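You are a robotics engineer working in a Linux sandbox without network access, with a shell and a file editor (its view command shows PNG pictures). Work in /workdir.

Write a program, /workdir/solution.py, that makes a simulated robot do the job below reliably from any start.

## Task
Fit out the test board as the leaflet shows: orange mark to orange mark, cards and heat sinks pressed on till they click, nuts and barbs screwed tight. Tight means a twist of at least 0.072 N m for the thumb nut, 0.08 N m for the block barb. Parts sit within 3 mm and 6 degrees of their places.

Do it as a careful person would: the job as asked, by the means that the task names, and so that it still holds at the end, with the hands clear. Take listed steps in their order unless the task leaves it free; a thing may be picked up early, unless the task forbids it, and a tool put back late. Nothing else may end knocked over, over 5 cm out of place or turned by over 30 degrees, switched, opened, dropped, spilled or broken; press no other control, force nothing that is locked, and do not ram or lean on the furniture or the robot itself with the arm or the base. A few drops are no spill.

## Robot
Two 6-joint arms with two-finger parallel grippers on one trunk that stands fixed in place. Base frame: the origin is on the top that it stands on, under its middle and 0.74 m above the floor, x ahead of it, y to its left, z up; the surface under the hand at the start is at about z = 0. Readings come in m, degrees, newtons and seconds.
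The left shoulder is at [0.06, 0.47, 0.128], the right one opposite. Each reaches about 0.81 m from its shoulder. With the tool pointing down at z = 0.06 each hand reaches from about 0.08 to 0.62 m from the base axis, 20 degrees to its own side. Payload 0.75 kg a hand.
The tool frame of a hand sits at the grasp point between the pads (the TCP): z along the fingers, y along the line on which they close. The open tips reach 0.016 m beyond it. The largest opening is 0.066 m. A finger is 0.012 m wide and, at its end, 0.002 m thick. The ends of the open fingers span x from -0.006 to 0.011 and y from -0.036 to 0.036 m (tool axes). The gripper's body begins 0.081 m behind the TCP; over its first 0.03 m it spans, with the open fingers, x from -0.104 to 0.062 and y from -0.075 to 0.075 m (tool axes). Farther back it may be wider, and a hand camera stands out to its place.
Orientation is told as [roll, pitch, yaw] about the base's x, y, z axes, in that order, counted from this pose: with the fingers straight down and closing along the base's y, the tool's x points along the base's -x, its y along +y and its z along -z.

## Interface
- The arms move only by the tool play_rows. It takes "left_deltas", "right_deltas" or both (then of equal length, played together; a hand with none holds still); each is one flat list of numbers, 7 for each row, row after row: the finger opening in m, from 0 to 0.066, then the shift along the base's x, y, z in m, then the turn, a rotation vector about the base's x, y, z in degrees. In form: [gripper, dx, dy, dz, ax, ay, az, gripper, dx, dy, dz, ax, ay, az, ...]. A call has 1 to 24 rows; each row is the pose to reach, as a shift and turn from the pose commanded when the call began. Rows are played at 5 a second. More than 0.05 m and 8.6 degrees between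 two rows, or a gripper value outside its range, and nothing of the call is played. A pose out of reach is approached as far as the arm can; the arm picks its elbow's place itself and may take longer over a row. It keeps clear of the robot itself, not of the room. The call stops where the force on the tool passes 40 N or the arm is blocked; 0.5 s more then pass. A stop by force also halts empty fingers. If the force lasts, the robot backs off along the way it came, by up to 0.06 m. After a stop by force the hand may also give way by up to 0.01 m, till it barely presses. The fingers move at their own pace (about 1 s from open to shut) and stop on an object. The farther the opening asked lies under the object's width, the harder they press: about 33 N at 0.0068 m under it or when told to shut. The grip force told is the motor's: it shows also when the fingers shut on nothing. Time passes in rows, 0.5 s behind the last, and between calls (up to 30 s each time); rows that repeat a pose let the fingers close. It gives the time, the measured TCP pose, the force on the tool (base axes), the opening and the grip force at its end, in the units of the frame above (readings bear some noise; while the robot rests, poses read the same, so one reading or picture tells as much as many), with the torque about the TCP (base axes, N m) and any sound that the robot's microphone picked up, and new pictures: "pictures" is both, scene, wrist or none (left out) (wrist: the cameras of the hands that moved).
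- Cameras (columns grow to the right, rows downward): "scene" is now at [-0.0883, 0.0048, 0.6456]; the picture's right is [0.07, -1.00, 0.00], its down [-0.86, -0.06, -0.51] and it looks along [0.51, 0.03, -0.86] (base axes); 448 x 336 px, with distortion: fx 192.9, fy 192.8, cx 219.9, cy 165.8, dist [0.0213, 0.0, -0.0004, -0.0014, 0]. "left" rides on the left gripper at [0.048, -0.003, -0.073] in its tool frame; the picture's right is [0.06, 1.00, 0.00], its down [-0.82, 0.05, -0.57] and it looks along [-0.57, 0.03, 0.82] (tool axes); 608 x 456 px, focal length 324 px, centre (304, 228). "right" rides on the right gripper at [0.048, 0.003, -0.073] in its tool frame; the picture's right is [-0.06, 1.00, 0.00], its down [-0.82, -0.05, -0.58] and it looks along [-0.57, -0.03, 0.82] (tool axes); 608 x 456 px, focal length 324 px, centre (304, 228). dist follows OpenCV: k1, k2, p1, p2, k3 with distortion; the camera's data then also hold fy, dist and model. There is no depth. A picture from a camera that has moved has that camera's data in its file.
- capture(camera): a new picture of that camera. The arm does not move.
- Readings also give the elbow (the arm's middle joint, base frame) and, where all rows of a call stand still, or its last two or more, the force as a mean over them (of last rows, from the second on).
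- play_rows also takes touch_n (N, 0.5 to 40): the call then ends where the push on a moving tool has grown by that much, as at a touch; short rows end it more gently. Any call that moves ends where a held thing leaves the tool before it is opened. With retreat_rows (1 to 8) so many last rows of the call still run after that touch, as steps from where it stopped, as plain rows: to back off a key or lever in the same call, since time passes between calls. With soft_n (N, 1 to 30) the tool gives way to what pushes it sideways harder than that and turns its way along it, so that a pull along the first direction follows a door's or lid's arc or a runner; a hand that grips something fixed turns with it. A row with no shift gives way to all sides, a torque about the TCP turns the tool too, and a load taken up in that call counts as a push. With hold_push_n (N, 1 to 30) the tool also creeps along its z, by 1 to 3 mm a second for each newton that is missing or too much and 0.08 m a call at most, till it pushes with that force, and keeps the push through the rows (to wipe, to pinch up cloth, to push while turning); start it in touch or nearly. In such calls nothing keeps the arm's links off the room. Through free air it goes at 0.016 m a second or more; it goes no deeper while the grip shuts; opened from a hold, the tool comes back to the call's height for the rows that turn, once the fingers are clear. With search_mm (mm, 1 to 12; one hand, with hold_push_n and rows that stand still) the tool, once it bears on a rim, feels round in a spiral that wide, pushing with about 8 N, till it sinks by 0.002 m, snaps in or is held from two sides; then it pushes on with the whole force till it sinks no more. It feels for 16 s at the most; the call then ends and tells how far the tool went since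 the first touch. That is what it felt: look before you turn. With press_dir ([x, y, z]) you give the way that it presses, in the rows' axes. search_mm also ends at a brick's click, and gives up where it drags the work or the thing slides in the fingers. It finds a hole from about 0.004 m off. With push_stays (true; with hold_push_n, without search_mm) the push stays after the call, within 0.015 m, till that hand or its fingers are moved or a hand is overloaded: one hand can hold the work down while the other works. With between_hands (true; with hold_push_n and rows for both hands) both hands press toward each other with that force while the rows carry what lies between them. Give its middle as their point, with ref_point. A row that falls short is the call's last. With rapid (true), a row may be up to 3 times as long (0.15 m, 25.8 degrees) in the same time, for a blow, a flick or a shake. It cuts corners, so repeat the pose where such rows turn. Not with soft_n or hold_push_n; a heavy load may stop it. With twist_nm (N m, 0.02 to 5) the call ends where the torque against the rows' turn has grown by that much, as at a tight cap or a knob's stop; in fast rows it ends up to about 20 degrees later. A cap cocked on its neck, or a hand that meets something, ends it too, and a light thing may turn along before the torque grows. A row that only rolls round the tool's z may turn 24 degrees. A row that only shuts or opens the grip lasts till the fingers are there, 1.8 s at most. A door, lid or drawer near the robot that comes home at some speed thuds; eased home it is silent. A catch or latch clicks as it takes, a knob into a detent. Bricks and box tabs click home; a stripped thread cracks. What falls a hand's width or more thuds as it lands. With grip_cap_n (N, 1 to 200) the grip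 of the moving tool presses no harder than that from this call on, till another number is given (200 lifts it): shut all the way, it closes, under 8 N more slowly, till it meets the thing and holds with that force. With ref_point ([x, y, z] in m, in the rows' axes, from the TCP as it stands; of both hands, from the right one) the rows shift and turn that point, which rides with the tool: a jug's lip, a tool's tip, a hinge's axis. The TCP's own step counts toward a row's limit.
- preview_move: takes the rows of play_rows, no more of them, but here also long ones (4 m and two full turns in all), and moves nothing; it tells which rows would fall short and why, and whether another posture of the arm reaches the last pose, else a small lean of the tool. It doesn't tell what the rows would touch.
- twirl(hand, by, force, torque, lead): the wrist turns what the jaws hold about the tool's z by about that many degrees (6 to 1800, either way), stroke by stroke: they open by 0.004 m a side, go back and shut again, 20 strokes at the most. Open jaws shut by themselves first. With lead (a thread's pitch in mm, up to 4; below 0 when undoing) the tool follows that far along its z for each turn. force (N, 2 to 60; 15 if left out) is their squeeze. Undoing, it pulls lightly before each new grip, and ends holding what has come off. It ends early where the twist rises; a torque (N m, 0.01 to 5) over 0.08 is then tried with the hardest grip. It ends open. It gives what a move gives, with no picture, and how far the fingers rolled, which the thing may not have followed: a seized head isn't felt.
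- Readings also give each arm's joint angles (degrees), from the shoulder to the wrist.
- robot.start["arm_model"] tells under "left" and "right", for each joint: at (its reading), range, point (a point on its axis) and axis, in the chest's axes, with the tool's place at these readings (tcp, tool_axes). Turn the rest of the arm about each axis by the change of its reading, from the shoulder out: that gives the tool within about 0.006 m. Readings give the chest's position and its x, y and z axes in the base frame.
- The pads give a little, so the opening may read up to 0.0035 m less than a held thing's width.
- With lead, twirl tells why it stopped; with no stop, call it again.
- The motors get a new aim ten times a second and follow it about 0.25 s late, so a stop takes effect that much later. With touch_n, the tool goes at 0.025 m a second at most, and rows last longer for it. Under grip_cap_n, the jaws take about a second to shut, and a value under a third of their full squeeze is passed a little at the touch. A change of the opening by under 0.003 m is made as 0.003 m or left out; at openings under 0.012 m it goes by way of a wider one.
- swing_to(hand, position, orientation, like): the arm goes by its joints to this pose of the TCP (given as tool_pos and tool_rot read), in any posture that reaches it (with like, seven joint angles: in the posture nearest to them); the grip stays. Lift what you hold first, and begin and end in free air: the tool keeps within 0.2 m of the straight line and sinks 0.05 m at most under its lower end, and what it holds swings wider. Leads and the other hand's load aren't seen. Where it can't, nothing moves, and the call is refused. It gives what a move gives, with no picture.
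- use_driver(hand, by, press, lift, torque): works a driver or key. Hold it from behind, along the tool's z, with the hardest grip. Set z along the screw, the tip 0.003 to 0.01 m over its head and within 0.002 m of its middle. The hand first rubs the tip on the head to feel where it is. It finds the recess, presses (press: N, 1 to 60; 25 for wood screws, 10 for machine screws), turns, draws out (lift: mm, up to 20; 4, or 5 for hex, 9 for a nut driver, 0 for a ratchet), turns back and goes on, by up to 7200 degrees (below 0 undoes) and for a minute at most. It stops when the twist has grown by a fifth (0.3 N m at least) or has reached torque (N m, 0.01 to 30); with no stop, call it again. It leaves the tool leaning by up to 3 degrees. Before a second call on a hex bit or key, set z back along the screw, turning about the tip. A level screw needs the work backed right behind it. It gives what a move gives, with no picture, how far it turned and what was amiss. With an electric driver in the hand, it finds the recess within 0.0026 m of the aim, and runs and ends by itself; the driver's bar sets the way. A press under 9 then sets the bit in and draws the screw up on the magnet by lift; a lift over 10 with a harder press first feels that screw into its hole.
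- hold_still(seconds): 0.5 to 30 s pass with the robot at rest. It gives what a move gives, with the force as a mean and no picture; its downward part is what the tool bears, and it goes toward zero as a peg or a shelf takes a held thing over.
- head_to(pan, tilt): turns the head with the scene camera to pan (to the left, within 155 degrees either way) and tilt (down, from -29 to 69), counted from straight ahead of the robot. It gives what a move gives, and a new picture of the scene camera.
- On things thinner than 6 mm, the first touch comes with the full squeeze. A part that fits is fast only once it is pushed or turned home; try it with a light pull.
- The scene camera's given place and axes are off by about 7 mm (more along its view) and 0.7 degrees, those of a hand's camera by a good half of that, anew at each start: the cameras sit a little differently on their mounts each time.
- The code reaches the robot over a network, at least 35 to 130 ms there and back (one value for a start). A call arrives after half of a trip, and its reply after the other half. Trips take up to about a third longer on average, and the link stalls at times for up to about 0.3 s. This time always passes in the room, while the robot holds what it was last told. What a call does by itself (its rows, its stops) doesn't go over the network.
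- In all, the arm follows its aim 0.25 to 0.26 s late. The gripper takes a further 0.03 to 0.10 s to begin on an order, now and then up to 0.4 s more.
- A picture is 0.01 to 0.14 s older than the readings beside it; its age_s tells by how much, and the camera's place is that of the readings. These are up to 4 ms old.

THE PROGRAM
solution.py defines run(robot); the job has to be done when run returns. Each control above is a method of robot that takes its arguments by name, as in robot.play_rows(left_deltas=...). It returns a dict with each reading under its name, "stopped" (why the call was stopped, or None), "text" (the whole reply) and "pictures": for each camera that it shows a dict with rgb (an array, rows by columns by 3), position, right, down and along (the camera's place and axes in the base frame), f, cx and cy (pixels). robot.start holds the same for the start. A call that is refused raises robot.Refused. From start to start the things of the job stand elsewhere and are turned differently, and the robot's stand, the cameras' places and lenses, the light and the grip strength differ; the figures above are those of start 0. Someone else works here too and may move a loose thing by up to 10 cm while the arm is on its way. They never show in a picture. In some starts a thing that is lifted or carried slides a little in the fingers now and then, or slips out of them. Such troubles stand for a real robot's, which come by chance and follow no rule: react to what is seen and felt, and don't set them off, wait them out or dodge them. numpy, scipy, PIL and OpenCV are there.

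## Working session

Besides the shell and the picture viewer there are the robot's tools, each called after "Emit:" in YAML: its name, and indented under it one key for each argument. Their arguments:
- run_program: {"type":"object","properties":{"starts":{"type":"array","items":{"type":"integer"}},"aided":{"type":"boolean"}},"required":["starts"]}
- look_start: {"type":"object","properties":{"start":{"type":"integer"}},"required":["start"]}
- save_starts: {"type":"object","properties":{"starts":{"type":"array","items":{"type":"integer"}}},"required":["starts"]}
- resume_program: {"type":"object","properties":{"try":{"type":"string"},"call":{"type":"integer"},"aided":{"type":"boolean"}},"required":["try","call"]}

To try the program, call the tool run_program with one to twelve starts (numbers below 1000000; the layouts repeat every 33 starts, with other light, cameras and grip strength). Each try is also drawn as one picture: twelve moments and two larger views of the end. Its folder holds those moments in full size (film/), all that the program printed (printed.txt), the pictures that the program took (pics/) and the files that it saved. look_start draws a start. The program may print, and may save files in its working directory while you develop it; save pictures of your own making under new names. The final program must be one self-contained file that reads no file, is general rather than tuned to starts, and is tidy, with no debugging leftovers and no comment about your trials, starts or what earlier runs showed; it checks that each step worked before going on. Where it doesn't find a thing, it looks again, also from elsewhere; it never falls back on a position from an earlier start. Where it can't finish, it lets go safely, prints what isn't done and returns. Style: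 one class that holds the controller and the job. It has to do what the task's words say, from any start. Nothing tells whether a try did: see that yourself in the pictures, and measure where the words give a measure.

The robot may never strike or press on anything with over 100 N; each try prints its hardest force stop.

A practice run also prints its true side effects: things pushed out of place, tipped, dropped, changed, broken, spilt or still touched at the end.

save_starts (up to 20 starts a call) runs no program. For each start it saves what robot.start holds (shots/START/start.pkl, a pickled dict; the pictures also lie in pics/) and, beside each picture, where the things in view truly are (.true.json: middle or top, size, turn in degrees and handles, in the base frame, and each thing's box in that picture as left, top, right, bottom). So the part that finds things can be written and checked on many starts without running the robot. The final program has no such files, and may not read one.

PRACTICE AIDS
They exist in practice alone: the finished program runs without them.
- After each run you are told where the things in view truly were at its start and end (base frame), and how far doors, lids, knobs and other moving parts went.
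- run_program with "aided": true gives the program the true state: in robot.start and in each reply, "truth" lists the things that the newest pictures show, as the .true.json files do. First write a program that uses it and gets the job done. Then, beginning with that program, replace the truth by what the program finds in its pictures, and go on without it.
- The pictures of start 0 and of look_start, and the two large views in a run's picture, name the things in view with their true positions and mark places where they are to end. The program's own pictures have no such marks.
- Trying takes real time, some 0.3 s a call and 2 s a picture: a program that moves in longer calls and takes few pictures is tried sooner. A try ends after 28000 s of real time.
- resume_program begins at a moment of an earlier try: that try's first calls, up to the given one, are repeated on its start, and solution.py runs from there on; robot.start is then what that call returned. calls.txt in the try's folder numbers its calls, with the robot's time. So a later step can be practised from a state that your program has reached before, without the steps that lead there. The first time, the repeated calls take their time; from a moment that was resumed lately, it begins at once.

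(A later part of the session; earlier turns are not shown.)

```bash
cd /workdir && ls -la src dev && wc -l src/*.py && cat dev/build.py && cat src/00* 2>/dev/null; cat src/10_geometry.py
```

```text
dev:
total 436
drwxr-xr-x 3 agent agent   4096 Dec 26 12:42 .
drwxr-xr-x 9 agent agent   4096 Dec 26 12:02 ..
drwxr-xr-x 2 agent agent   4096 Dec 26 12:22 __pycache__
-rw-r--r-- 1 agent agent   1240 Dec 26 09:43 bmap1.py
-rw-r--r-- 1 agent agent   2462 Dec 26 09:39 bmap2.py
-rw-r--r-- 1 agent agent   3522 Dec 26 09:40 bmap3.py
-rw-r--r-- 1 agent agent   2084 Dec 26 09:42 bmap4.py
-rw-r--r-- 1 agent agent   1589 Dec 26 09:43 bmap5.py
-rw-r--r-- 1 agent agent    176 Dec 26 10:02 build.py
-rw-r--r-- 1 agent agent   2295 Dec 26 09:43 cal1.py
-rw-r--r-- 1 agent agent   2354 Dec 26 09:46 cal2.py
-rw-r--r-- 1 agent agent    462 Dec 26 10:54 d1.py
-rw-r--r-- 1 agent agent    754 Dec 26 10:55 d2.py
-rw-r--r-- 1 agent agent    477 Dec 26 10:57 d3.py
-rw-r--r-- 1 agent agent   2759 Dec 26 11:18 d4.py
-rw-r--r-- 1 agent agent    766 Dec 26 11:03 d5.py
-rw-r--r-- 1 agent agent    603 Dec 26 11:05 d6.py
-rw-r--r-- 1 agent agent   1815 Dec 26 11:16 d7.py
-rw-r--r-- 1 agent agent    581 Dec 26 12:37 e1.py
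-rw-r--r-- 1 agent agent   1534 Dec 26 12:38 e2.py
-rw-r--r-- 1 agent agent   1210 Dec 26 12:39 e3.py
-rw-r--r-- 1 agent agent   1767 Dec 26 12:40 e4.py
-rw-r--r-- 1 agent agent   2036 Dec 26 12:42 e5.py
-rw-r--r-- 1 agent agent    268 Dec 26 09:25 ex.py
-rw-r--r-- 1 agent agent    591 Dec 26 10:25 fit_block_barb.pkl
-rw-r--r-- 1 agent agent    554 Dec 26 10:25 fit_graphics_card.pkl
-rw-r--r-- 1 agent agent    577 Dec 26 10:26 fit_long_heat_sink.pkl
-rw-r--r-- 1 agent agent    496 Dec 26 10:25 fit_mounting_spring.pkl
-rw-r--r-- 1 agent agent    577 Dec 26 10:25 fit_narrow_heat_sink.pkl
-rw-r--r-- 1 agent agent    570 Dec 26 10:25 fit_processor.pkl
-rw-r--r-- 1 agent agent    416 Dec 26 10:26 fit_square_heat_sink.pkl
-rw-r--r-- 1 agent agent    356 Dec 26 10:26 fit_thumb_nut.pkl
-rw-r--r-- 1 agent agent    587 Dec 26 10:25 fit_water_block.pkl
-rw-r--r-- 1 agent agent 105306 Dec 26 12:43 job.py
-rw-r--r-- 1 agent agent   2167 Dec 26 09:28 kin.py
-rw-r--r-- 1 agent agent   1415 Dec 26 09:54 lag1.py
-rw-r--r-- 1 agent agent   1000 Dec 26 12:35 lag10.py
-rw-r--r-- 1 agent agent    603 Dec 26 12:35 lag11.py
-rw-r--r-- 1 agent agent   1242 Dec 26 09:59 lag2.py
-rw-r--r-- 1 agent agent   1238 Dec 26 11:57 lag3.py
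-rw-r--r-- 1 agent agent    488 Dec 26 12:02 lag4.py
-rw-r--r-- 1 agent agent    538 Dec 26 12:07 lag5.py
-rw-r--r-- 1 agent agent    567 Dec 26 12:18 lag6.py
-rw-r--r-- 1 agent agent   1196 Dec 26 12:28 lag7.py
-rw-r--r-- 1 agent agent    515 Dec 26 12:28 lag8.py
-rw-r--r-- 1 agent agent   1322 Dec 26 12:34 lag9.py
-rwxr-xr-x 1 agent agent    311 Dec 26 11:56 lg.sh
-rw-r--r-- 1 agent agent   3492 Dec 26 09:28 lib0.py
-rw-r--r-- 1 agent agent    638 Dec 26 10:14 m1.py
-rw-r--r-- 1 agent agent    472 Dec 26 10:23 m10.py
-rw-r--r-- 1 agent agent   1295 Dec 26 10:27 m11.py
-rw-r--r-- 1 agent agent   1770 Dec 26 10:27 m12.py
-rw-r--r-- 1 agent agent   1445 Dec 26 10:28 m13.py
-rw-r--r-- 1 agent agent   2417 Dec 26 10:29 m14.py
-rw-r--r-- 1 agent agent   1821 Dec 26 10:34 m15.py
-rw-r--r-- 1 agent agent   1058 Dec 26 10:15 m2.py
-rw-r--r-- 1 agent agent    485 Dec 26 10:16 m3.py
-rw-r--r-- 1 agent agent   1756 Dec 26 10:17 m4.py
-rw-r--r-- 1 agent agent   1452 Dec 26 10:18 m5.py
-rw-r--r-- 1 agent agent    365 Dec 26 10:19 m6.py
-rw-r--r-- 1 agent agent    559 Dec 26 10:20 m7.py
-rw-r--r-- 1 agent agent   1001 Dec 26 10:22 m8.py
-rw-r--r-- 1 agent agent   1393 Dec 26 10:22 m9.py
-rw-r--r-- 1 agent agent   1195 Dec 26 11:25 p1.py
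-rw-r--r-- 1 agent agent  39383 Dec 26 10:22 places.pkl
-rw-r--r-- 1 agent agent   4415 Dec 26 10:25 pm.py
-rw-r--r-- 1 agent agent    860 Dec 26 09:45 sheet.py
-rw-r--r-- 1 agent agent   1340 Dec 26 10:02 t1.py
-rw-r--r-- 1 agent agent    622 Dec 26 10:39 t2.py
-rw-r--r-- 1 agent agent   6078 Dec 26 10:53 tools.py
-rw-r--r-- 1 agent agent   4255 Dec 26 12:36 x_base.py
-rw-r--r-- 1 agent agent   3730 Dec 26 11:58 x_fit1.py

src:
total 140
drwxr-xr-x 2 agent agent  4096 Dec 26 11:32 .
drwxr-xr-x 9 agent agent  4096 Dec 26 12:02 ..
-rw-r--r-- 1 agent agent  9282 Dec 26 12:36 10_geometry.py
-rw-r--r-- 1 agent agent  5459 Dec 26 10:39 15_solids.py
-rw-r--r-- 1 agent agent  3164 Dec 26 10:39 20_pads.py
-rw-r--r-- 1 agent agent  7697 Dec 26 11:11 22_room.py
-rw-r--r-- 1 agent agent  9193 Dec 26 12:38 24_parts.py
-rw-r--r-- 1 agent agent  5841 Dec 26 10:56 30_camera.py
-rw-r--r-- 1 agent agent  4727 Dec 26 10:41 35_fit.py
-rw-r--r-- 1 agent agent 12956 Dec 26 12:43 40_search.py
-rw-r--r-- 1 agent agent 22997 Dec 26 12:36 60_robot.py
-rw-r--r-- 1 agent agent  9392 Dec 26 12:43 70_find.py
-rw-r--r-- 1 agent agent  5407 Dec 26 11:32 75_plan.py
-rw-r--r-- 1 agent agent  9191 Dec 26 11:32 80_handle.py
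   241 src/10_geometry.py
   110 src/15_solids.py
    33 src/20_pads.py
   134 src/22_room.py
   151 src/24_parts.py
   112 src/30_camera.py
    88 src/35_fit.py
   225 src/40_search.py
   411 src/60_robot.py
   155 src/70_find.py
    85 src/75_plan.py
   174 src/80_handle.py
  1919 total
import glob,sys
src=''.join(open(f).read() for f in sorted(glob.glob('/workdir/src/[0-9]*.py')))
open('/workdir/dev/job.py','w').write(src)
print(len(src.split('\n')),'lines')
"""Fits out the test board with two arms.

Lengths are in mm and angles in radians unless a name says otherwise. The world frame has the
board's axes (x away from the robot, y to its left, z up) and its origin on the table top, under
the middle of the processor socket. A frame is a 4 x 4 matrix.
"""
import itertools
from types import SimpleNamespace as Record

import cv2
import numpy as np
from scipy.spatial import ConvexHull, cKDTree
from scipy.spatial.transform import Rotation

cv2.setNumThreads(1)

# ------------------------------------------------------------------------------------ geometry

X, Y, Z = np.eye(3)
DEG = np.pi / 180


def unit(v):
    v = np.asarray(v, float)
    return v / np.maximum(np.linalg.norm(v, axis=-1, keepdims=True), 1e-12)


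def length(v):
    return np.linalg.norm(v, axis=-1)


def frame(p=(0, 0, 0), axes=np.eye(3)):
    """The frame(s) with origin p and the given axes as columns."""
    p, axes = np.asarray(p, float), np.asarray(axes, float)
    T = np.zeros(np.broadcast_shapes(p.shape[:-1], axes.shape[:-2]) + (4, 4))
    T[..., :3, :3], T[..., :3, 3], T[..., 3, 3] = axes, p, 1
    return T


def turn(vector):
    """The frame(s) turned by a rotation vector."""
    v = np.asarray(vector, float)
    return frame(axes=Rotation.from_rotvec(v.reshape(-1, 3)).as_matrix().reshape(v.shape + (3,)))


def about(axis, angle):
    return turn(np.multiply.outer(angle, axis))


def turn_of(T):
    return Rotation.from_matrix(T[..., :3, :3]).as_rotvec()


def invert(T):
    axes = np.swapaxes(T[..., :3, :3], -1, -2)
    return frame(-(axes @ T[..., :3, 3:])[..., 0], axes)


def carry(T, points):
    """Points (n x 3) taken through one frame or many."""
    return points @ np.swapaxes(T[..., :3, :3], -1, -2) + T[..., None, :3, 3]


def nudged(T, step):
    """T shifted by step[:3] and turned about its own origin by step[3:], in the outer axes."""
    return frame(T[..., :3, 3] + step[..., :3], turn(step[..., 3:])[..., :3, :3] @ T[..., :3, :3])


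def gap(goal, T):
    """The step that nudges T onto goal."""
    return np.concatenate([goal[..., :3, 3] - T[..., :3, 3], turn_of(goal @ invert(T))], -1)


def raised(T, height):
    return frame(height * Z) @ T


def backed(T, distance):
    return T @ frame(-distance * Z)


def facing(z, y, p=(0, 0, 0)):
    """The frame(s) at p with the given z axis, and a y axis as near to y as can be."""
    z = unit(z)
    x = unit(np.cross(y, z))
    z = np.broadcast_to(z, x.shape)
    return frame(p, np.stack([x, np.cross(z, x), z], -1))


def grid(*axes):
    return np.stack(np.meshgrid(*axes, indexing='ij'), -1).reshape(-1, len(axes)).astype(float)


# ------------------------------------------------------------------------------------ the arms

UPPER_ARM, ELBOW_SET, FOREARM, HAND = np.hypot(59.55, 300), np.arctan2(59.55, 300), 300.0, 199.7
SHOULDERS = {'left': (59.9, 470, 128), 'right': (59.9, -470, 128)}
MOUNTS = {'left': frame((47.7, -2.85, -72.1)) @ turn(np.radians((-28.07, -26.43, 83.64))),
          'right': frame((47.7, 2.85, -73.6)) @ turn(np.radians((-26.86, -28.51, 90.21)))}
DOWN = frame(axes=np.diag([-1.0, 1.0, -1.0]))
JOINT_AXES = np.array([Z, Y, Y, Z, Y, Z])
LINKS = np.array([0 * Z, 0 * Z, (59.55, 0, 300), FOREARM * Z, 0 * Z, HAND * Z])
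JOINT_RANGE = {'left': np.radians([(-75, -95, 19, -110, 14, -168), (62, 68, 160, 110, 122, 168)]),
               'right': np.radians([(-62, -95, 19, -110, 14, -168), (75, 68, 160, 110, 122, 168)])}
SAG, FRICTION = np.radians([0, 1.43, 0.55, 0.45, 0.2, 0]), np.radians([0.15, 0.22, 0.17, 0.1, 0.14, 0.12])
JITTER = np.radians([0.1, 0.14, 0.2, 0.14, 0.18, 0.19])
STIFFNESS = np.array([200, 550, 550, 110, 250, 50]) * 1000.0  # N mm for a radian
# What is unknown about an arm: joint offsets, sag of four joints, shoulder frame, hand length, camera mount.
ARM_SPREAD = np.r_[[3 * DEG] * 6, [0.3 * DEG] * 4, 25, 25, 2, 0.3 * DEG, 0.3 * DEG, 0.1 * DEG,
                   1, [3] * 3, [0.7 * DEG] * 3]


def link_frames(q):
    """The frames behind the six joints, from the shoulder; the last is the tool's."""
    steps = turn(np.asarray(q)[..., None] * JOINT_AXES)
    steps[..., :3, 3] = LINKS
    for j in range(1, 6):
        steps[..., j, :, :] = steps[..., j - 1, :, :] @ steps[..., j, :, :]
    return steps


def forward(q):
    return link_frames(q)[..., 5, :, :]


def shoulder_and_elbow(radius, height):
    cosine = (radius ** 2 + height ** 2 - UPPER_ARM ** 2 - FOREARM ** 2) / (2 * UPPER_ARM * FOREARM)
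    bend = np.arccos(np.clip(cosine, -1, 1))
    lift = np.arctan2(FOREARM * np.sin(bend), UPPER_ARM + FOREARM * np.cos(bend))
    return np.arctan2(radius, height) - lift - ELBOW_SET, bend + ELBOW_SET


def inverse(T):
    """Joint angles for tool frames; out of reach, the elbow comes out stretched beyond its range."""
    x, y, z = np.moveaxis(T[..., :3, 3] - HAND * T[..., :3, 2], -1, 0)
    waist = np.arctan2(y, x)
    shoulder, elbow = shoulder_and_elbow(np.hypot(x, y), z)
    M = about(Y, -shoulder - elbow) @ about(Z, -waist) @ T
    return np.stack([waist, shoulder, elbow, np.arctan2(M[..., 1, 2], M[..., 0, 2]),
                     np.arccos(np.clip(M[..., 2, 2], -1, 1)), np.arctan2(M[..., 2, 1], -M[..., 2, 0])], -1)


def to_cylinder(q):
    """Coordinates in which a straight way keeps the hand's height and lean and the joints' ranges."""
    upper, fore = q[1] + ELBOW_SET, q[1] + q[2]
    return np.array([q[0], UPPER_ARM * np.sin(upper) + FOREARM * np.sin(fore),
                     UPPER_ARM * np.cos(upper) + FOREARM * np.cos(fore), q[3], fore + q[4], q[5]])


def from_cylinder(c):
    shoulder, elbow = shoulder_and_elbow(c[..., 1], c[..., 2])
    return np.stack([c[..., 0], shoulder, elbow, c[..., 3], c[..., 4] - shoulder - elbow, c[..., 5]], -1)


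def jacobian(q, point=None):
    """How a point that rides on the tool shifts and turns with each joint (6 x 6)."""
    links = link_frames(q)
    axes = np.einsum('jab,jb->ja', links[:, :3, :3], JOINT_AXES)
    point = links[5, :3, 3] if point is None else point
    return np.hstack([np.cross(axes, point - links[:, :3, 3]), axes]).T


def weight_moments(q):
    """The arm's weight on the shoulder, elbow, forearm roll and wrist pitch, each about 1 at most."""
    upper, fore = np.sin(q[..., 1] + ELBOW_SET), np.sin(q[..., 1] + q[..., 2])
    level = np.cos(q[..., 1] + q[..., 2])
    pitch = fore * np.cos(q[..., 3]) * np.cos(q[..., 4]) + level * np.sin(q[..., 4])
    return np.stack([0.6 * upper + 0.4 * fore, fore, -fore * np.sin(q[..., 3]) * np.sin(q[..., 4]), pitch], -1)


def dead_band(q):
    """How far the joints' aims may lie from their readings without moving them: the middle and half the width."""
    sag = SAG * np.r_[0, weight_moments(q), 0]
    return -sag, FRICTION + 0.53 * np.abs(sag)


def joint_errors(arm, q):
    errors = np.zeros_like(q) + arm.errors[:6]
    errors[..., 1:5] += arm.errors[6:10] * weight_moments(q)
    return errors


def shoulder_frame(arm):
    return nudged(arm.shoulder, arm.errors[10:16])


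def mount_frame(arm):
    return nudged(MOUNTS[arm.name], arm.errors[17:23])


def true_tool(arm, q):
    """Where the tool truly is in the world when the joints read q."""
    return true_links(arm, q)[2]


def true_links(arm, q):
    """The frames of the upper arm, the forearm and the tool."""
    links = shoulder_frame(arm) @ link_frames(q + joint_errors(arm, q))
    return links[..., 1, :, :], links[..., 2, :, :], backed(links[..., 5, :, :], -arm.errors[16])


def joints_for(arm, T):
    """What the joints read when the tool is truly at T."""
    q = inverse(invert(shoulder_frame(arm)) @ backed(T, arm.errors[16]))
    return q - joint_errors(arm, q - arm.errors[:6])


def within_range(arm, q, margin=0.0):
    low, high = JOINT_RANGE[arm.name]
    return ((q > low + margin) & (q < high - margin)).all(-1)


def camera_model(arm, q):
    """The hand camera's true frame, and its derivative by the arm's unknown errors (6 x 23)."""
    base, true_q = shoulder_frame(arm), q + joint_errors(arm, q)
    tool = true_tool(arm, q)
    camera = tool @ mount_frame(arm)
    joints = np.kron(np.eye(2), base[:3, :3]) @ jacobian(true_q, (invert(base) @ camera)[:3, 3])
    stand = np.eye(6)
    stand[:3, 3:] = np.cross(np.eye(3), camera[:3, 3] - base[:3, 3]).T
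    return camera, np.hstack([joints, joints[:, 1:5] * weight_moments(q), stand,
                              np.r_[tool[:3, 2], 0, 0, 0][:, None], np.kron(np.eye(2), tool[:3, :3])])


def refit_arm(arm):
    """Fits the arm's errors to all its sightings of the board and of its own fingers."""
    for _ in range(3):
        normal, right = np.diag(ARM_SPREAD ** -2.0), -arm.errors / ARM_SPREAD ** 2
        for q, seen, weight in arm.sightings:
            if q is None:
                miss, slope = gap(seen, mount_frame(arm)), np.eye(23)[17:]
            else:
                camera, slope = camera_model(arm, q)
                miss = gap(seen, camera)
            trust = 1 / np.sqrt(1 + miss @ weight @ miss / 20)
            normal += trust * slope.T @ weight @ slope
            right += trust * slope.T @ weight @ miss
        step = np.linalg.solve(normal, right)
        arm.errors, arm.doubt = arm.errors + step, np.linalg.inv(normal)
        if np.abs(step / ARM_SPREAD).max() < 0.01:
            break
```

```bash
cd /workdir && cat src/60_robot.py
```

```text
# ------------------------------------------------------------------------------------ the job

STAND_OFF, LIFT = 35.0, 40.0
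PLAY = (5.0, 11.0)  # By how much the fingers open beyond a part's width: where it is tight, and elsewhere.
STOP_COST = 3.0


class Setback(Exception):
    """A step did not work out; the text says how."""


class Job:
    """The controller of both arms and the job that they do."""

    def __init__(self, robot):
        self.robot, self.reply = robot, robot.start
        self.random = np.random.default_rng(0)
        self.arms = [Record(name=name, shoulder=frame(place), errors=np.zeros(23), doubt=np.diag(ARM_SPREAD ** 2),
                            sightings=[], bias=np.zeros(6), opening=66.0, load=None, stray=np.zeros(6))
                     for name, place in SHOULDERS.items()]
        self.base, self.parts, self.leaflet = np.eye(4), [], None
        self.fixed, self.maps, self.blanks = None, {}, []
        self.read(robot.start)

    # -------------------------------------------------------------------------- readings and rows

    def call(self, control, **arguments):
        self.reply = getattr(self.robot, control)(**arguments)
        self.read(self.reply)
        return self.reply

    def read(self, reply):
        for arm in self.arms:
            if f'{arm.name}_tool_pos' in reply:
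                axes = Rotation.from_euler('xyz', reply[f'{arm.name}_tool_rot'], degrees=True).as_matrix()
                place = 1000 * np.array(reply[f'{arm.name}_tool_pos']) - SHOULDERS[arm.name]
                arm.q = inverse(frame(place, axes) @ DOWN)
                arm.width = 1000 * reply[f'{arm.name}_grip_width']
                arm.squeeze = reply[f'{arm.name}_gripper_force']
                arm.force = np.array(reply[f'{arm.name}_force'])
                arm.torque = np.array(reply[f'{arm.name}_ft_torque'])
                arm.angles = list(reply[f'{arm.name}_joint angles'])

    def tool(self, arm):
        """Where the tool is, by the arm's model and by what the last picture from near here made of it."""
        return nudged(true_tool(arm, arm.q), arm.stray)

    def play(self, arm, rows, opening=None, touches=False, **options):
        """Plays rows of joint readings to reach. Tells whether the call ran to its end.

        A joint that is to move is led by the dead band of its friction. One that is to stay is aimed at the middle
        of that band, where its motor's jitter does not stir it.
        touches: the tool may be held up short of the last row, and then goes on bearing on what it has met."""
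        arm.opening = arm.opening if opening is None else float(np.clip(opening, 0, 66))
        start, anchor, idle, aims = arm.q, arm.q, np.full(6, 2), []
        lead = arm.aim - start - dead_band(start)[0] - arm.bias
        for q in rows:
            middle, half = dead_band(q)
            moving = np.abs(q - anchor) > 0.02 * DEG
            idle = np.where(moving, 0, idle + 1)
            lead = np.where(moving, np.sign(q - anchor) * half, lead * (touches | (idle < 2)))
            anchor = np.where(moving, q, anchor)
            aims.append(q + middle + arm.bias + lead)
        steps = gap(forward(np.array(aims)), forward(arm.aim))
        deltas = np.c_[np.full(len(aims), arm.opening / 1000), steps[:, :3] / 1000, steps[:, 3:] / DEG]
        reply = self.call('play_rows', **{f'{arm.name}_deltas': deltas.ravel().tolist()}, pictures='none', **options)
        short = bool(reply['stopped']) or 'out of reach' in reply['text']
        arm.aim, arm.adrift = arm.q if short else aims[-1], arm.adrift or short
        if not (short or touches):
            arm.bias += 0.2 * (anchor != start) * np.clip(rows[-1] - arm.q, -0.5 * DEG, 0.5 * DEG)
        return not short

    def anchor(self, arm):
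        """Commands the arm's present pose outright, so that the rows' origin is known exactly."""
        arm.aim, arm.adrift = arm.q + dead_band(arm.q)[0], False
        tool = frame(SHOULDERS[arm.name]) @ forward(arm.aim) @ DOWN
        self.call('swing_to', hand=arm.name, position=(tool[:3, 3] / 1000).tolist(), like=arm.angles,
                  orientation=Rotation.from_matrix(tool[:3, :3]).as_euler('xyz', degrees=True).tolist())

    def follow(self, arm, way, speed=60.0, opening=None, rest=0, **options):
        """Moves along a way of joint readings at up to speed mm a row, easing off at its end."""
        way = np.vstack([arm.q, way])
        tools = forward(way)
        steps = gap(tools[1:], tools[:-1])
        cost = np.maximum(length(steps[:, :3]) / speed, length(steps[:, 3:]) / (min(speed / 3.5, 19) * DEG))
        clock = np.r_[0, np.cumsum(cost + 1e-9)]
        times = np.linspace(0, clock[-1], int(np.ceil(clock[-1] + 0.3)) + 1)[1:]
        if clock[-1] * speed > 40:
            times = np.r_[times[:-1] * (1 - 0.2 / len(times)), clock[-1] - 0.2 * times[0], clock[-1]]
        rows = np.stack([np.interp(np.r_[times, [clock[-1]] * rest], clock, joint) for joint in way.T], -1)
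        if speed > 20:
            options['rapid'] = True
        return all(self.play(arm, part, opening, **options) for part in np.array_split(rows, -(-len(rows) // 24)))

    def straight_way(self, arm, start, goal):
        step = gap(goal, start)
        count = int(max(length(step[:3]) / 6, length(step[3:]) / (4 * DEG))) + 2
        return joints_for(arm, nudged(start, np.linspace(0, 1, count)[1:, None] * step - arm.stray))

    def arc_way(self, start, goal):
        a, b = to_cylinder(start), to_cylinder(goal)
        count = int(np.max(np.abs(b - a) / (1.5 * DEG, 12, 12, 4 * DEG, 4 * DEG, 6 * DEG))) + 2
        return from_cylinder(np.linspace(a, b, count)[1:])

    def slide(self, arm, *goals, speed=20.0, **options):
        """Takes the tool straight to each of the goals in turn."""
        way = [self.straight_way(arm, start, goal) for start, goal in zip((self.tool(arm), *goals), goals)]
        if not self.follow(arm, np.vstack(way), speed, **options) and self.reply['stopped']:
            raise Setback(self.reply['stopped'])

    def settle(self, arm, goal, point, leeway, tries=12):
        """Brings a point that rides on the tool (a frame in its axes) to where it is with the tool at the goal.

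        leeway: how far it may stay off, along and about the three axes. Each try stirs as few joints as it can."""
        for _ in range(tries):
            place = self.tool(arm) @ point
            miss = gap(goal @ point, place) / leeway
            if length(miss) < 1:
                return True
            base = shoulder_frame(arm)
            slopes = np.kron(np.eye(2), base[:3, :3]) @ jacobian(
                arm.q + joint_errors(arm, arm.q), (invert(base) @ place)[:3, 3]) / leeway[:, None]
            choices = slopes * grid(*[(0, 1)] * 6)[1:, None]
            steps = np.linalg.pinv(choices) @ miss
            left = ((miss - steps @ slopes.T) ** 2).sum(1) + 0.4 * ((choices * JITTER) ** 2).sum((1, 2))
            self.play(arm, [arm.q + steps[np.argmin(left)]] * 3)
        return False

    def set_fingers(self, arm, opening, **options):
        return self.play(arm, [arm.q], opening, True, **options)

    # -------------------------------------------------------------------------- room to move

    def furnish(self, floor=0, slack=0):
        """Maps what stands fixed. floor: the height of what may lie unseen; slack: the doubt in the arms' places."""
        self.fixed, self.maps = np.zeros(MAP_SHAPE, np.int16), {}
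        for model, T in self.furniture():
            heap(self.fixed, model, T)
        self.fixed = cv2.dilate(np.maximum(self.fixed, 10 * floor), np.ones((2 * slack + 1,) * 2, np.uint8)) + 10 * slack

    def furniture(self):
        return [(BOARD, UPRIGHT), (STORES, UPRIGHT), (ROOM, UPRIGHT), (MAST, self.base),
                *[(ARM_FOOT, arm.shoulder) for arm in self.arms],
                (LEAFLET_ROOM, UPRIGHT) if self.leaflet is None else (LEAFLET, self.leaflet)]

    def resting(self, ignored=None):
        return [(part.kind.model, part.pose) for part in self.parts
                if part is not ignored and all(part is not arm.load for arm in self.arms)]

    def heights(self, ignored=None):
        """The height maps, one for each margin, of all that stands fixed and of the parts at rest."""
        bodies = self.resting(ignored)
        key = b''.join(T.tobytes() for _, T in bodies)
        if key not in self.maps:
            heights = self.fixed.copy()
            for model, T in bodies:
                heap(heights, model, T)
            self.maps = dict([*self.maps.items()][-1:] + [(key, with_margins(heights))])
        return self.maps[key]

    def other(self, arm):
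        return self.arms[arm is self.arms[0]]

    def free_arms(self):
        return [arm for arm in self.arms if arm.load is None]

    def bodies(self, arm, q=None, opening=None):
        upper, fore, tool = true_links(arm, arm.q if q is None else q)
        return hand_bodies(tool, arm.width if opening is None else opening) + [(FORE, fore), (UPPER, upper)]

    def is_free(self, arm, q, level=0, opening=None, ignored=None, alone=False):
        """Whether the arm is in range and clear at each row of q, by the margin of that level at least.

        From level 1 on, what the hand holds counts too. alone: as if the other arm were not there."""
        free = within_range(arm, q)
        points, least = hand_points(arm.width if opening is None else opening)
        if arm.load is not None and arm.load is not ignored:
            held = carry(arm.grip, arm.load.kind.outline)
            points, least = np.vstack([points, held]), np.r_[least, np.full(len(held), -1)]
        maps, count, other = self.heights(ignored), len(points), self.other(arm)
        neighbours = self.bodies(other)
        if other.load is not None and other.load is not ignored:
            neighbours.append((other.load.kind.model, self.tool(other) @ other.grip))
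        for rows in np.array_split(np.flatnonzero(free), free.sum() // 600 + 1) if free.any() else ():
            upper, fore, tool = np.float32(true_links(arm, q[rows]))
            wanted = np.broadcast_to(level, len(q))[rows, None]
            places = np.hstack([carry(T, np.float32(own))
                                for T, own in ((tool, points), (fore, FORE_POINTS), (upper, UPPER_POINTS))])
            levels = np.hstack([np.maximum(wanted, least), np.tile(np.clip(wanted, 2, 3), places.shape[1] - count)])
            hit = 10 * places[..., 2] < maps.take(levels * maps[0].size + cell_of(places))
            hit[:, :count] &= (wanted > 0) | (least >= 0)
            hit[:, :count] |= ((places[:, :count, :2] - np.float32(arm.shoulder[:2, 3])) ** 2).sum(-1) < 80 ** 2
            clear = ~hit.any(1)
            if not alone:
                clear[clear] = ~touching(places[clear], np.take(MARGINS, np.maximum(levels[clear], 2)), neighbours).any(1)
            free[rows] = clear
        return free

    def route(self, arm, goal, tries=120):
        """A clear way of joint readings to the goal, or None. The margins grow with the distance from its ends."""
        ends = np.array([to_cylinder(arm.q), to_cylinder(goal)])
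        tools = true_tool(arm, np.array([arm.q, goal]))
        for k in range(tries):
            size = min(k / 40, 1) * self.random.uniform(0.3, 1)
            bends = ends + size * (self.random.normal(size=(2, 6)) * (0.25, 70, 50, 0.2, 0.2, 0.5) + (0, -30, 170, 0, 0, 0))
            bends[:, 3:5] += size * self.random.random() * ((0, np.pi) - ends[:, 3:5])
            bends[:, 1] = np.minimum(bends[:, 1], np.sqrt(np.maximum(600 ** 2 - bends[:, 2] ** 2, 0)))
            stops = [arm.q, *(from_cylinder(bends) if k else []), goal]
            way = np.vstack([self.arc_way(a, b) for a, b in zip(stops, stops[1:])])
            marks = carry(true_tool(arm, way), HAND_MARKS)[:, None] - carry(tools, HAND_MARKS)
            away = length(marks).mean(-1)
            level = np.minimum(np.digitize(away.min(1), (12, 28, 55, 100)), 4 - 3 * k // tries)
            excused = (away[:, 0] < 8) | ((away[:, 0] < 40) & ~within_range(arm, way) & within_range(arm, way, -3 * DEG))
            if (self.is_free(arm, way, level) | excused).all():
                return way
        return None

    def travel(self, arm, goal, **options):
        """Goes to the joint readings by a clear way; the other arm makes room if it has to."""
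        other = self.other(arm)
        if arm.adrift:
            self.anchor(arm)
        if other.load is None and length(true_tool(arm, goal)[:2, 3] - self.tool(other)[:2, 3]) < 380:
            self.park(other)
        way, arm.stray = self.route(arm, goal), np.zeros(6)
        if way is None and other.load is None and self.park(other):
            way = self.route(arm, goal)
        if way is None:
            raise Setback(f'no clear way for the {arm.name} arm')
        if not self.follow(arm, way, 50 if arm.load is None else 36, **options) and self.reply['stopped']:
            raise Setback(self.reply['stopped'])

    def parking(self, arm, outward):
        side = 1 if arm.name == 'left' else -1
        return from_cylinder(np.array([side * outward * DEG, 230, 300, 0, np.pi, 0]))

    def park(self, arm):
        """Takes the arm out of the other's way. Tells whether it moved."""
        places = np.array([self.parking(arm, outward) for outward in (25, 15, 5, -5)])
        if np.abs(places - arm.q).max(1).min() < 5 * DEG and self.is_free(arm, arm.q[None], 3)[0]:
            return False
        for goal in places[self.is_free(arm, places, 3)]:
            way = self.route(arm, goal)
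            if way is not None:
                return self.follow(arm, way, 50)
        return False

    # -------------------------------------------------------------------------- pictures and calibration

    def shoot(self, camera):
        picture = self.call('capture', camera=camera)['pictures'][camera]
        pose = facing(picture['along'], picture['down'], 1000 * np.array(picture['position']))
        return Record(rgb=np.ascontiguousarray(picture['rgb'], np.uint8), pose=pose, f=picture['f'],
                      centre=np.array([picture['cx'], picture['cy']]) - 0.5)

    def look(self, arm):
        """A picture of the hand's camera. Where it shows the board, the arm's model learns from it."""
        view = self.shoot(arm.name)
        view.arm, view.width, view.cover = arm, arm.width, self.bodies(self.other(arm))
        view.q = inverse(frame(-np.array(SHOULDERS[arm.name])) @ view.pose @ invert(MOUNTS[arm.name]))
        view.pose, slope = camera_model(arm, view.q)
        spread = np.sqrt(np.diag(slope @ arm.doubt @ slope.T))
        slack = float(np.clip(np.ceil(3 * (length(spread[:2]) + 250 * length(spread[3:]))), 7, 60))
        pixels, depth = project(view, np.c_[PADS, np.full(len(PADS), BOARD_TOP)])
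        seen = ((pixels > 0) & (pixels < view.rgb.shape[1::-1])).all(1) & (depth > 0) & (depth < 380)
        view.fix, guess = None, view.pose
        for _ in range(0 if seen.sum() < 25 else 1 if slack < 12 else 7):
            view.fix = view.fix or locate_by_pads(view, slack)
            view.pose = nudged(guess, slope @ np.linalg.cholesky(arm.doubt) @ self.random.normal(size=23))
        if view.fix:
            arm.sightings.append((view.q, view.fix[0], np.linalg.inv(view.fix[1] + doubt_of(0.15, 0.03))))
            refit_arm(arm)
        self.place_view(view)
        arm.stray = gap(view.tool, true_tool(arm, view.q))
        return view

    def place_view(self, view):
        """Sets where a picture was taken, by the arm's model and by the pads that it shows."""
        view.pose = camera_model(view.arm, view.q)[0]
        if view.fix:
            own, model = np.linalg.inv(view.fix[1]), np.linalg.inv(doubt_of(0.3, 0.06))
            view.pose = nudged(view.pose, np.linalg.solve(own + model, own @ gap(view.fix[0], view.pose)))
        view.tool = view.pose @ invert(mount_frame(view.arm))
        view.blockers = hand_bodies(view.tool, view.width)[:2] + self.bodies(view.arm, view.q)[3:] + view.cover
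        return view

    def set_base(self, base):
        for arm in self.arms:
            shoulder = base @ frame(SHOULDERS[arm.name])
            if arm.sightings:
                arm.errors[10:13] -= gap(shoulder, arm.shoulder)[:3]
            arm.shoulder = shoulder
        self.base = base

    def find_board(self):
        """Sets the world frame roughly, by the green board in the scene camera's picture."""
        for arm in self.arms:
            self.anchor(arm)
            self.follow(arm, self.arc_way(arm.q, self.parking(arm, 0)), 50)
        for pan in (0, 20, -20):
            self.call('head_to', pan=pan, tilt=58)
            view = self.shoot('scene')
            top = from_above(view, view.rgb, (50, -350), (110, 190), 4, BOARD_TOP)
            green = cv2.morphologyEx(is_green(top).astype(np.uint8), cv2.MORPH_OPEN, np.ones((2, 2)))
            green = cv2.morphologyEx(green, cv2.MORPH_CLOSE, np.ones((7, 7)))
            share = cv2.blur(green.astype(np.float32), (61, 57), borderType=cv2.BORDER_CONSTANT)
            if share.max() > 0.35:
                middle = np.argwhere(share > 0.97 * share.max()).mean(0) * 4 + (50, -350)
                return self.set_base(frame((32 - middle[0], -middle[1], 0)))
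        raise Setback('the board is not in sight')

    def camera_at(self, arm, spots, slant, distances, count, row=110):
        """Joint readings of random views that show the spots above the fingers, from up to that slant."""
        draw = self.random.uniform
        sight = unit(np.c_[draw(-slant, slant, (count, 2)), -np.ones(count)])
        eyes = facing(sight, about(Z, draw(-np.pi, np.pi, count))[:, :3, 1], spots - draw(*distances, (count, 1)) * sight)
        mount = mount_frame(arm)
        return joints_for(arm, eyes @ invert(facing(mount[:3, :3] @ (0, row - 228, 324), Y, mount[:3, 3])))

    def visit(self, arm, q):
        """The picture from there, or None if no way leads there."""
        try:
            self.travel(arm, q, rest=1)
        except Setback:
            return None
        if arm.width < 64:
            self.set_fingers(arm, 66)
        return self.look(arm)

    def calibrate(self, arm):
        """Looks at the board from the places that tell most about the arm's errors. Gives the pictures."""
        spots = np.c_[self.random.uniform((-30, -80), (80, 80), (2500, 2)), np.full(2500, BOARD_TOP)]
        q = self.camera_at(arm, spots, 0.9, (215, 310), 2500, 120)
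        q = q[within_range(arm, q, 4 * DEG) & self.is_free(arm, q, 2)][:150]
        slopes = np.array([camera_model(arm, row)[1] for row in q]) / np.r_[[0.3] * 3, [0.06 * DEG] * 3][:, None]
        views = []
        while len(arm.sightings) < 8:
            if len(views) > 20 or not len(q):
                raise Setback(f'the {arm.name} camera cannot make out the board')
            gain = np.linalg.slogdet(np.eye(6) + slopes @ arm.doubt @ slopes.transpose(0, 2, 1))[1]
            best = np.argmax(gain - 0.5 * np.abs(q - arm.q).max(1))
            views.append(self.visit(arm, q[best]))
            q, slopes = np.delete(q, best, 0), np.delete(slopes, best, 0)
        self.set_base(frame(arm.errors[10:13] * (1, 1, 0)) @ self.base)
        self.park(arm)
        self.find_fingers(arm)
        return [view for view in views if view]

    def find_fingers(self, arm):
        """Learns where the camera sits on the hand, from the fingers' outlines at three openings."""
        mount, sights = mount_frame(arm), []
        for opening in (20, 42, 66):
            self.follow(arm, [arm.q], opening=opening, rest=3)
            view = self.shoot(arm.name)
            view.pose = mount
            sights += [(build(placed(frame(side * arm.width / 2 * Y), FINGER_LINES[side].pieces)), view, ())
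                       for side in (-1, 1)]
        fits = [fit_edges(sights, frame(dz * Z), doubt_of((0.6, 0.6, 3), (0.2, 0.2, 1)), UPRIGHT, (6, 3, 2))
                for dz in (-4, 0, 4)]
        tool, doubt, share = max(fits, key=lambda fit: fit[2])
        lever = np.eye(6)
        lever[:3, 3:] = np.cross(np.eye(3), mount[:3, 3]).T
        if share > 0.25:
            weight = np.linalg.inv(lever @ (doubt + doubt_of(0.25, 0.25)) @ lever.T)
            arm.sightings.append((None, invert(tool) @ mount, weight))
            refit_arm(arm)
        return tool, share

    def shown(self, view, spots, heights):
        """Which spots on the table a picture shows from near enough and past all that stands in the way."""
        rays = view.pose[:3, 3] - spots
        seen = (length(rays) < 430) & (rays[:, 2] > 0.62 * length(rays)) & (project(view, spots)[1] > 0)
        pixels = np.clip(project(view, spots)[0], 0, np.array(view.open.shape[::-1]) - 1).astype(int)
        seen &= view.open[pixels[:, 1], pixels[:, 0]]
        line = spots[seen] + rays[seen] * np.array([0.03, 0.06, 0.12, 0.2, 0.35, 0.6])[:, None, None]
        seen[seen] = (line[..., 2] > height_at(heights, line)).all(0)
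        return seen

    def survey(self, views, region, times):
        """Adds pictures till all of the region has been seen that many times, as far as the arms get to see it."""
        heights, spots = self.ground(), grid(*[np.arange(low, high, 22) for low, high in region.T])
        spots = np.c_[spots, height_at(heights, spots) + 6]
        spots = spots[spots[:, 2] < 36]

        def tally(view):
            view.open = ~outline_mask(view, view.blockers, 10)
            view.open[:10] = view.open[380:] = view.open[:, :10] = view.open[:, -10:] = False
            return self.shown(view, spots, heights)

        counts = sum(map(tally, views), np.zeros(len(spots)))
        for arm in sorted(self.free_arms(), key=lambda arm: not views or views[-1].arm is not arm):
            q = self.camera_at(arm, self.random.choice(spots, 2500), 0.45, (270, 330), 2500, 100)
            q = q[within_range(arm, q, 2 * DEG) & self.is_free(arm, q, 3, 66, alone=True)][:300]
            mount = mount_frame(arm)
            blank = Record(rgb=np.zeros((456, 608)), f=324.0, centre=np.array([304, 228]), pose=mount,
                           blockers=hand_bodies(UPRIGHT, 66)[:2])
            tally(blank)
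            sights = np.array([self.shown(Record(**{**vars(blank), 'pose': pose}), spots, heights)
                               for pose in true_tool(arm, q) @ mount]).reshape(len(q), len(spots))
            own = length(spots - arm.shoulder[:3, 3]) < length(spots - self.other(arm).shoulder[:3, 3]) + 60
            while len(q):
                gains = sights @ (np.maximum(times - counts, 0) ** 2 * own) / times
                best = np.argmax(gains * (1 - 0.08 * np.abs(q - arm.q).max(1)))
                if gains[best] < 0.006 * len(spots) + 1:
                    break
                view, sights[best] = self.visit(arm, q[best]), False
                if view:
                    views.append(view)
                    counts += tally(view)
```

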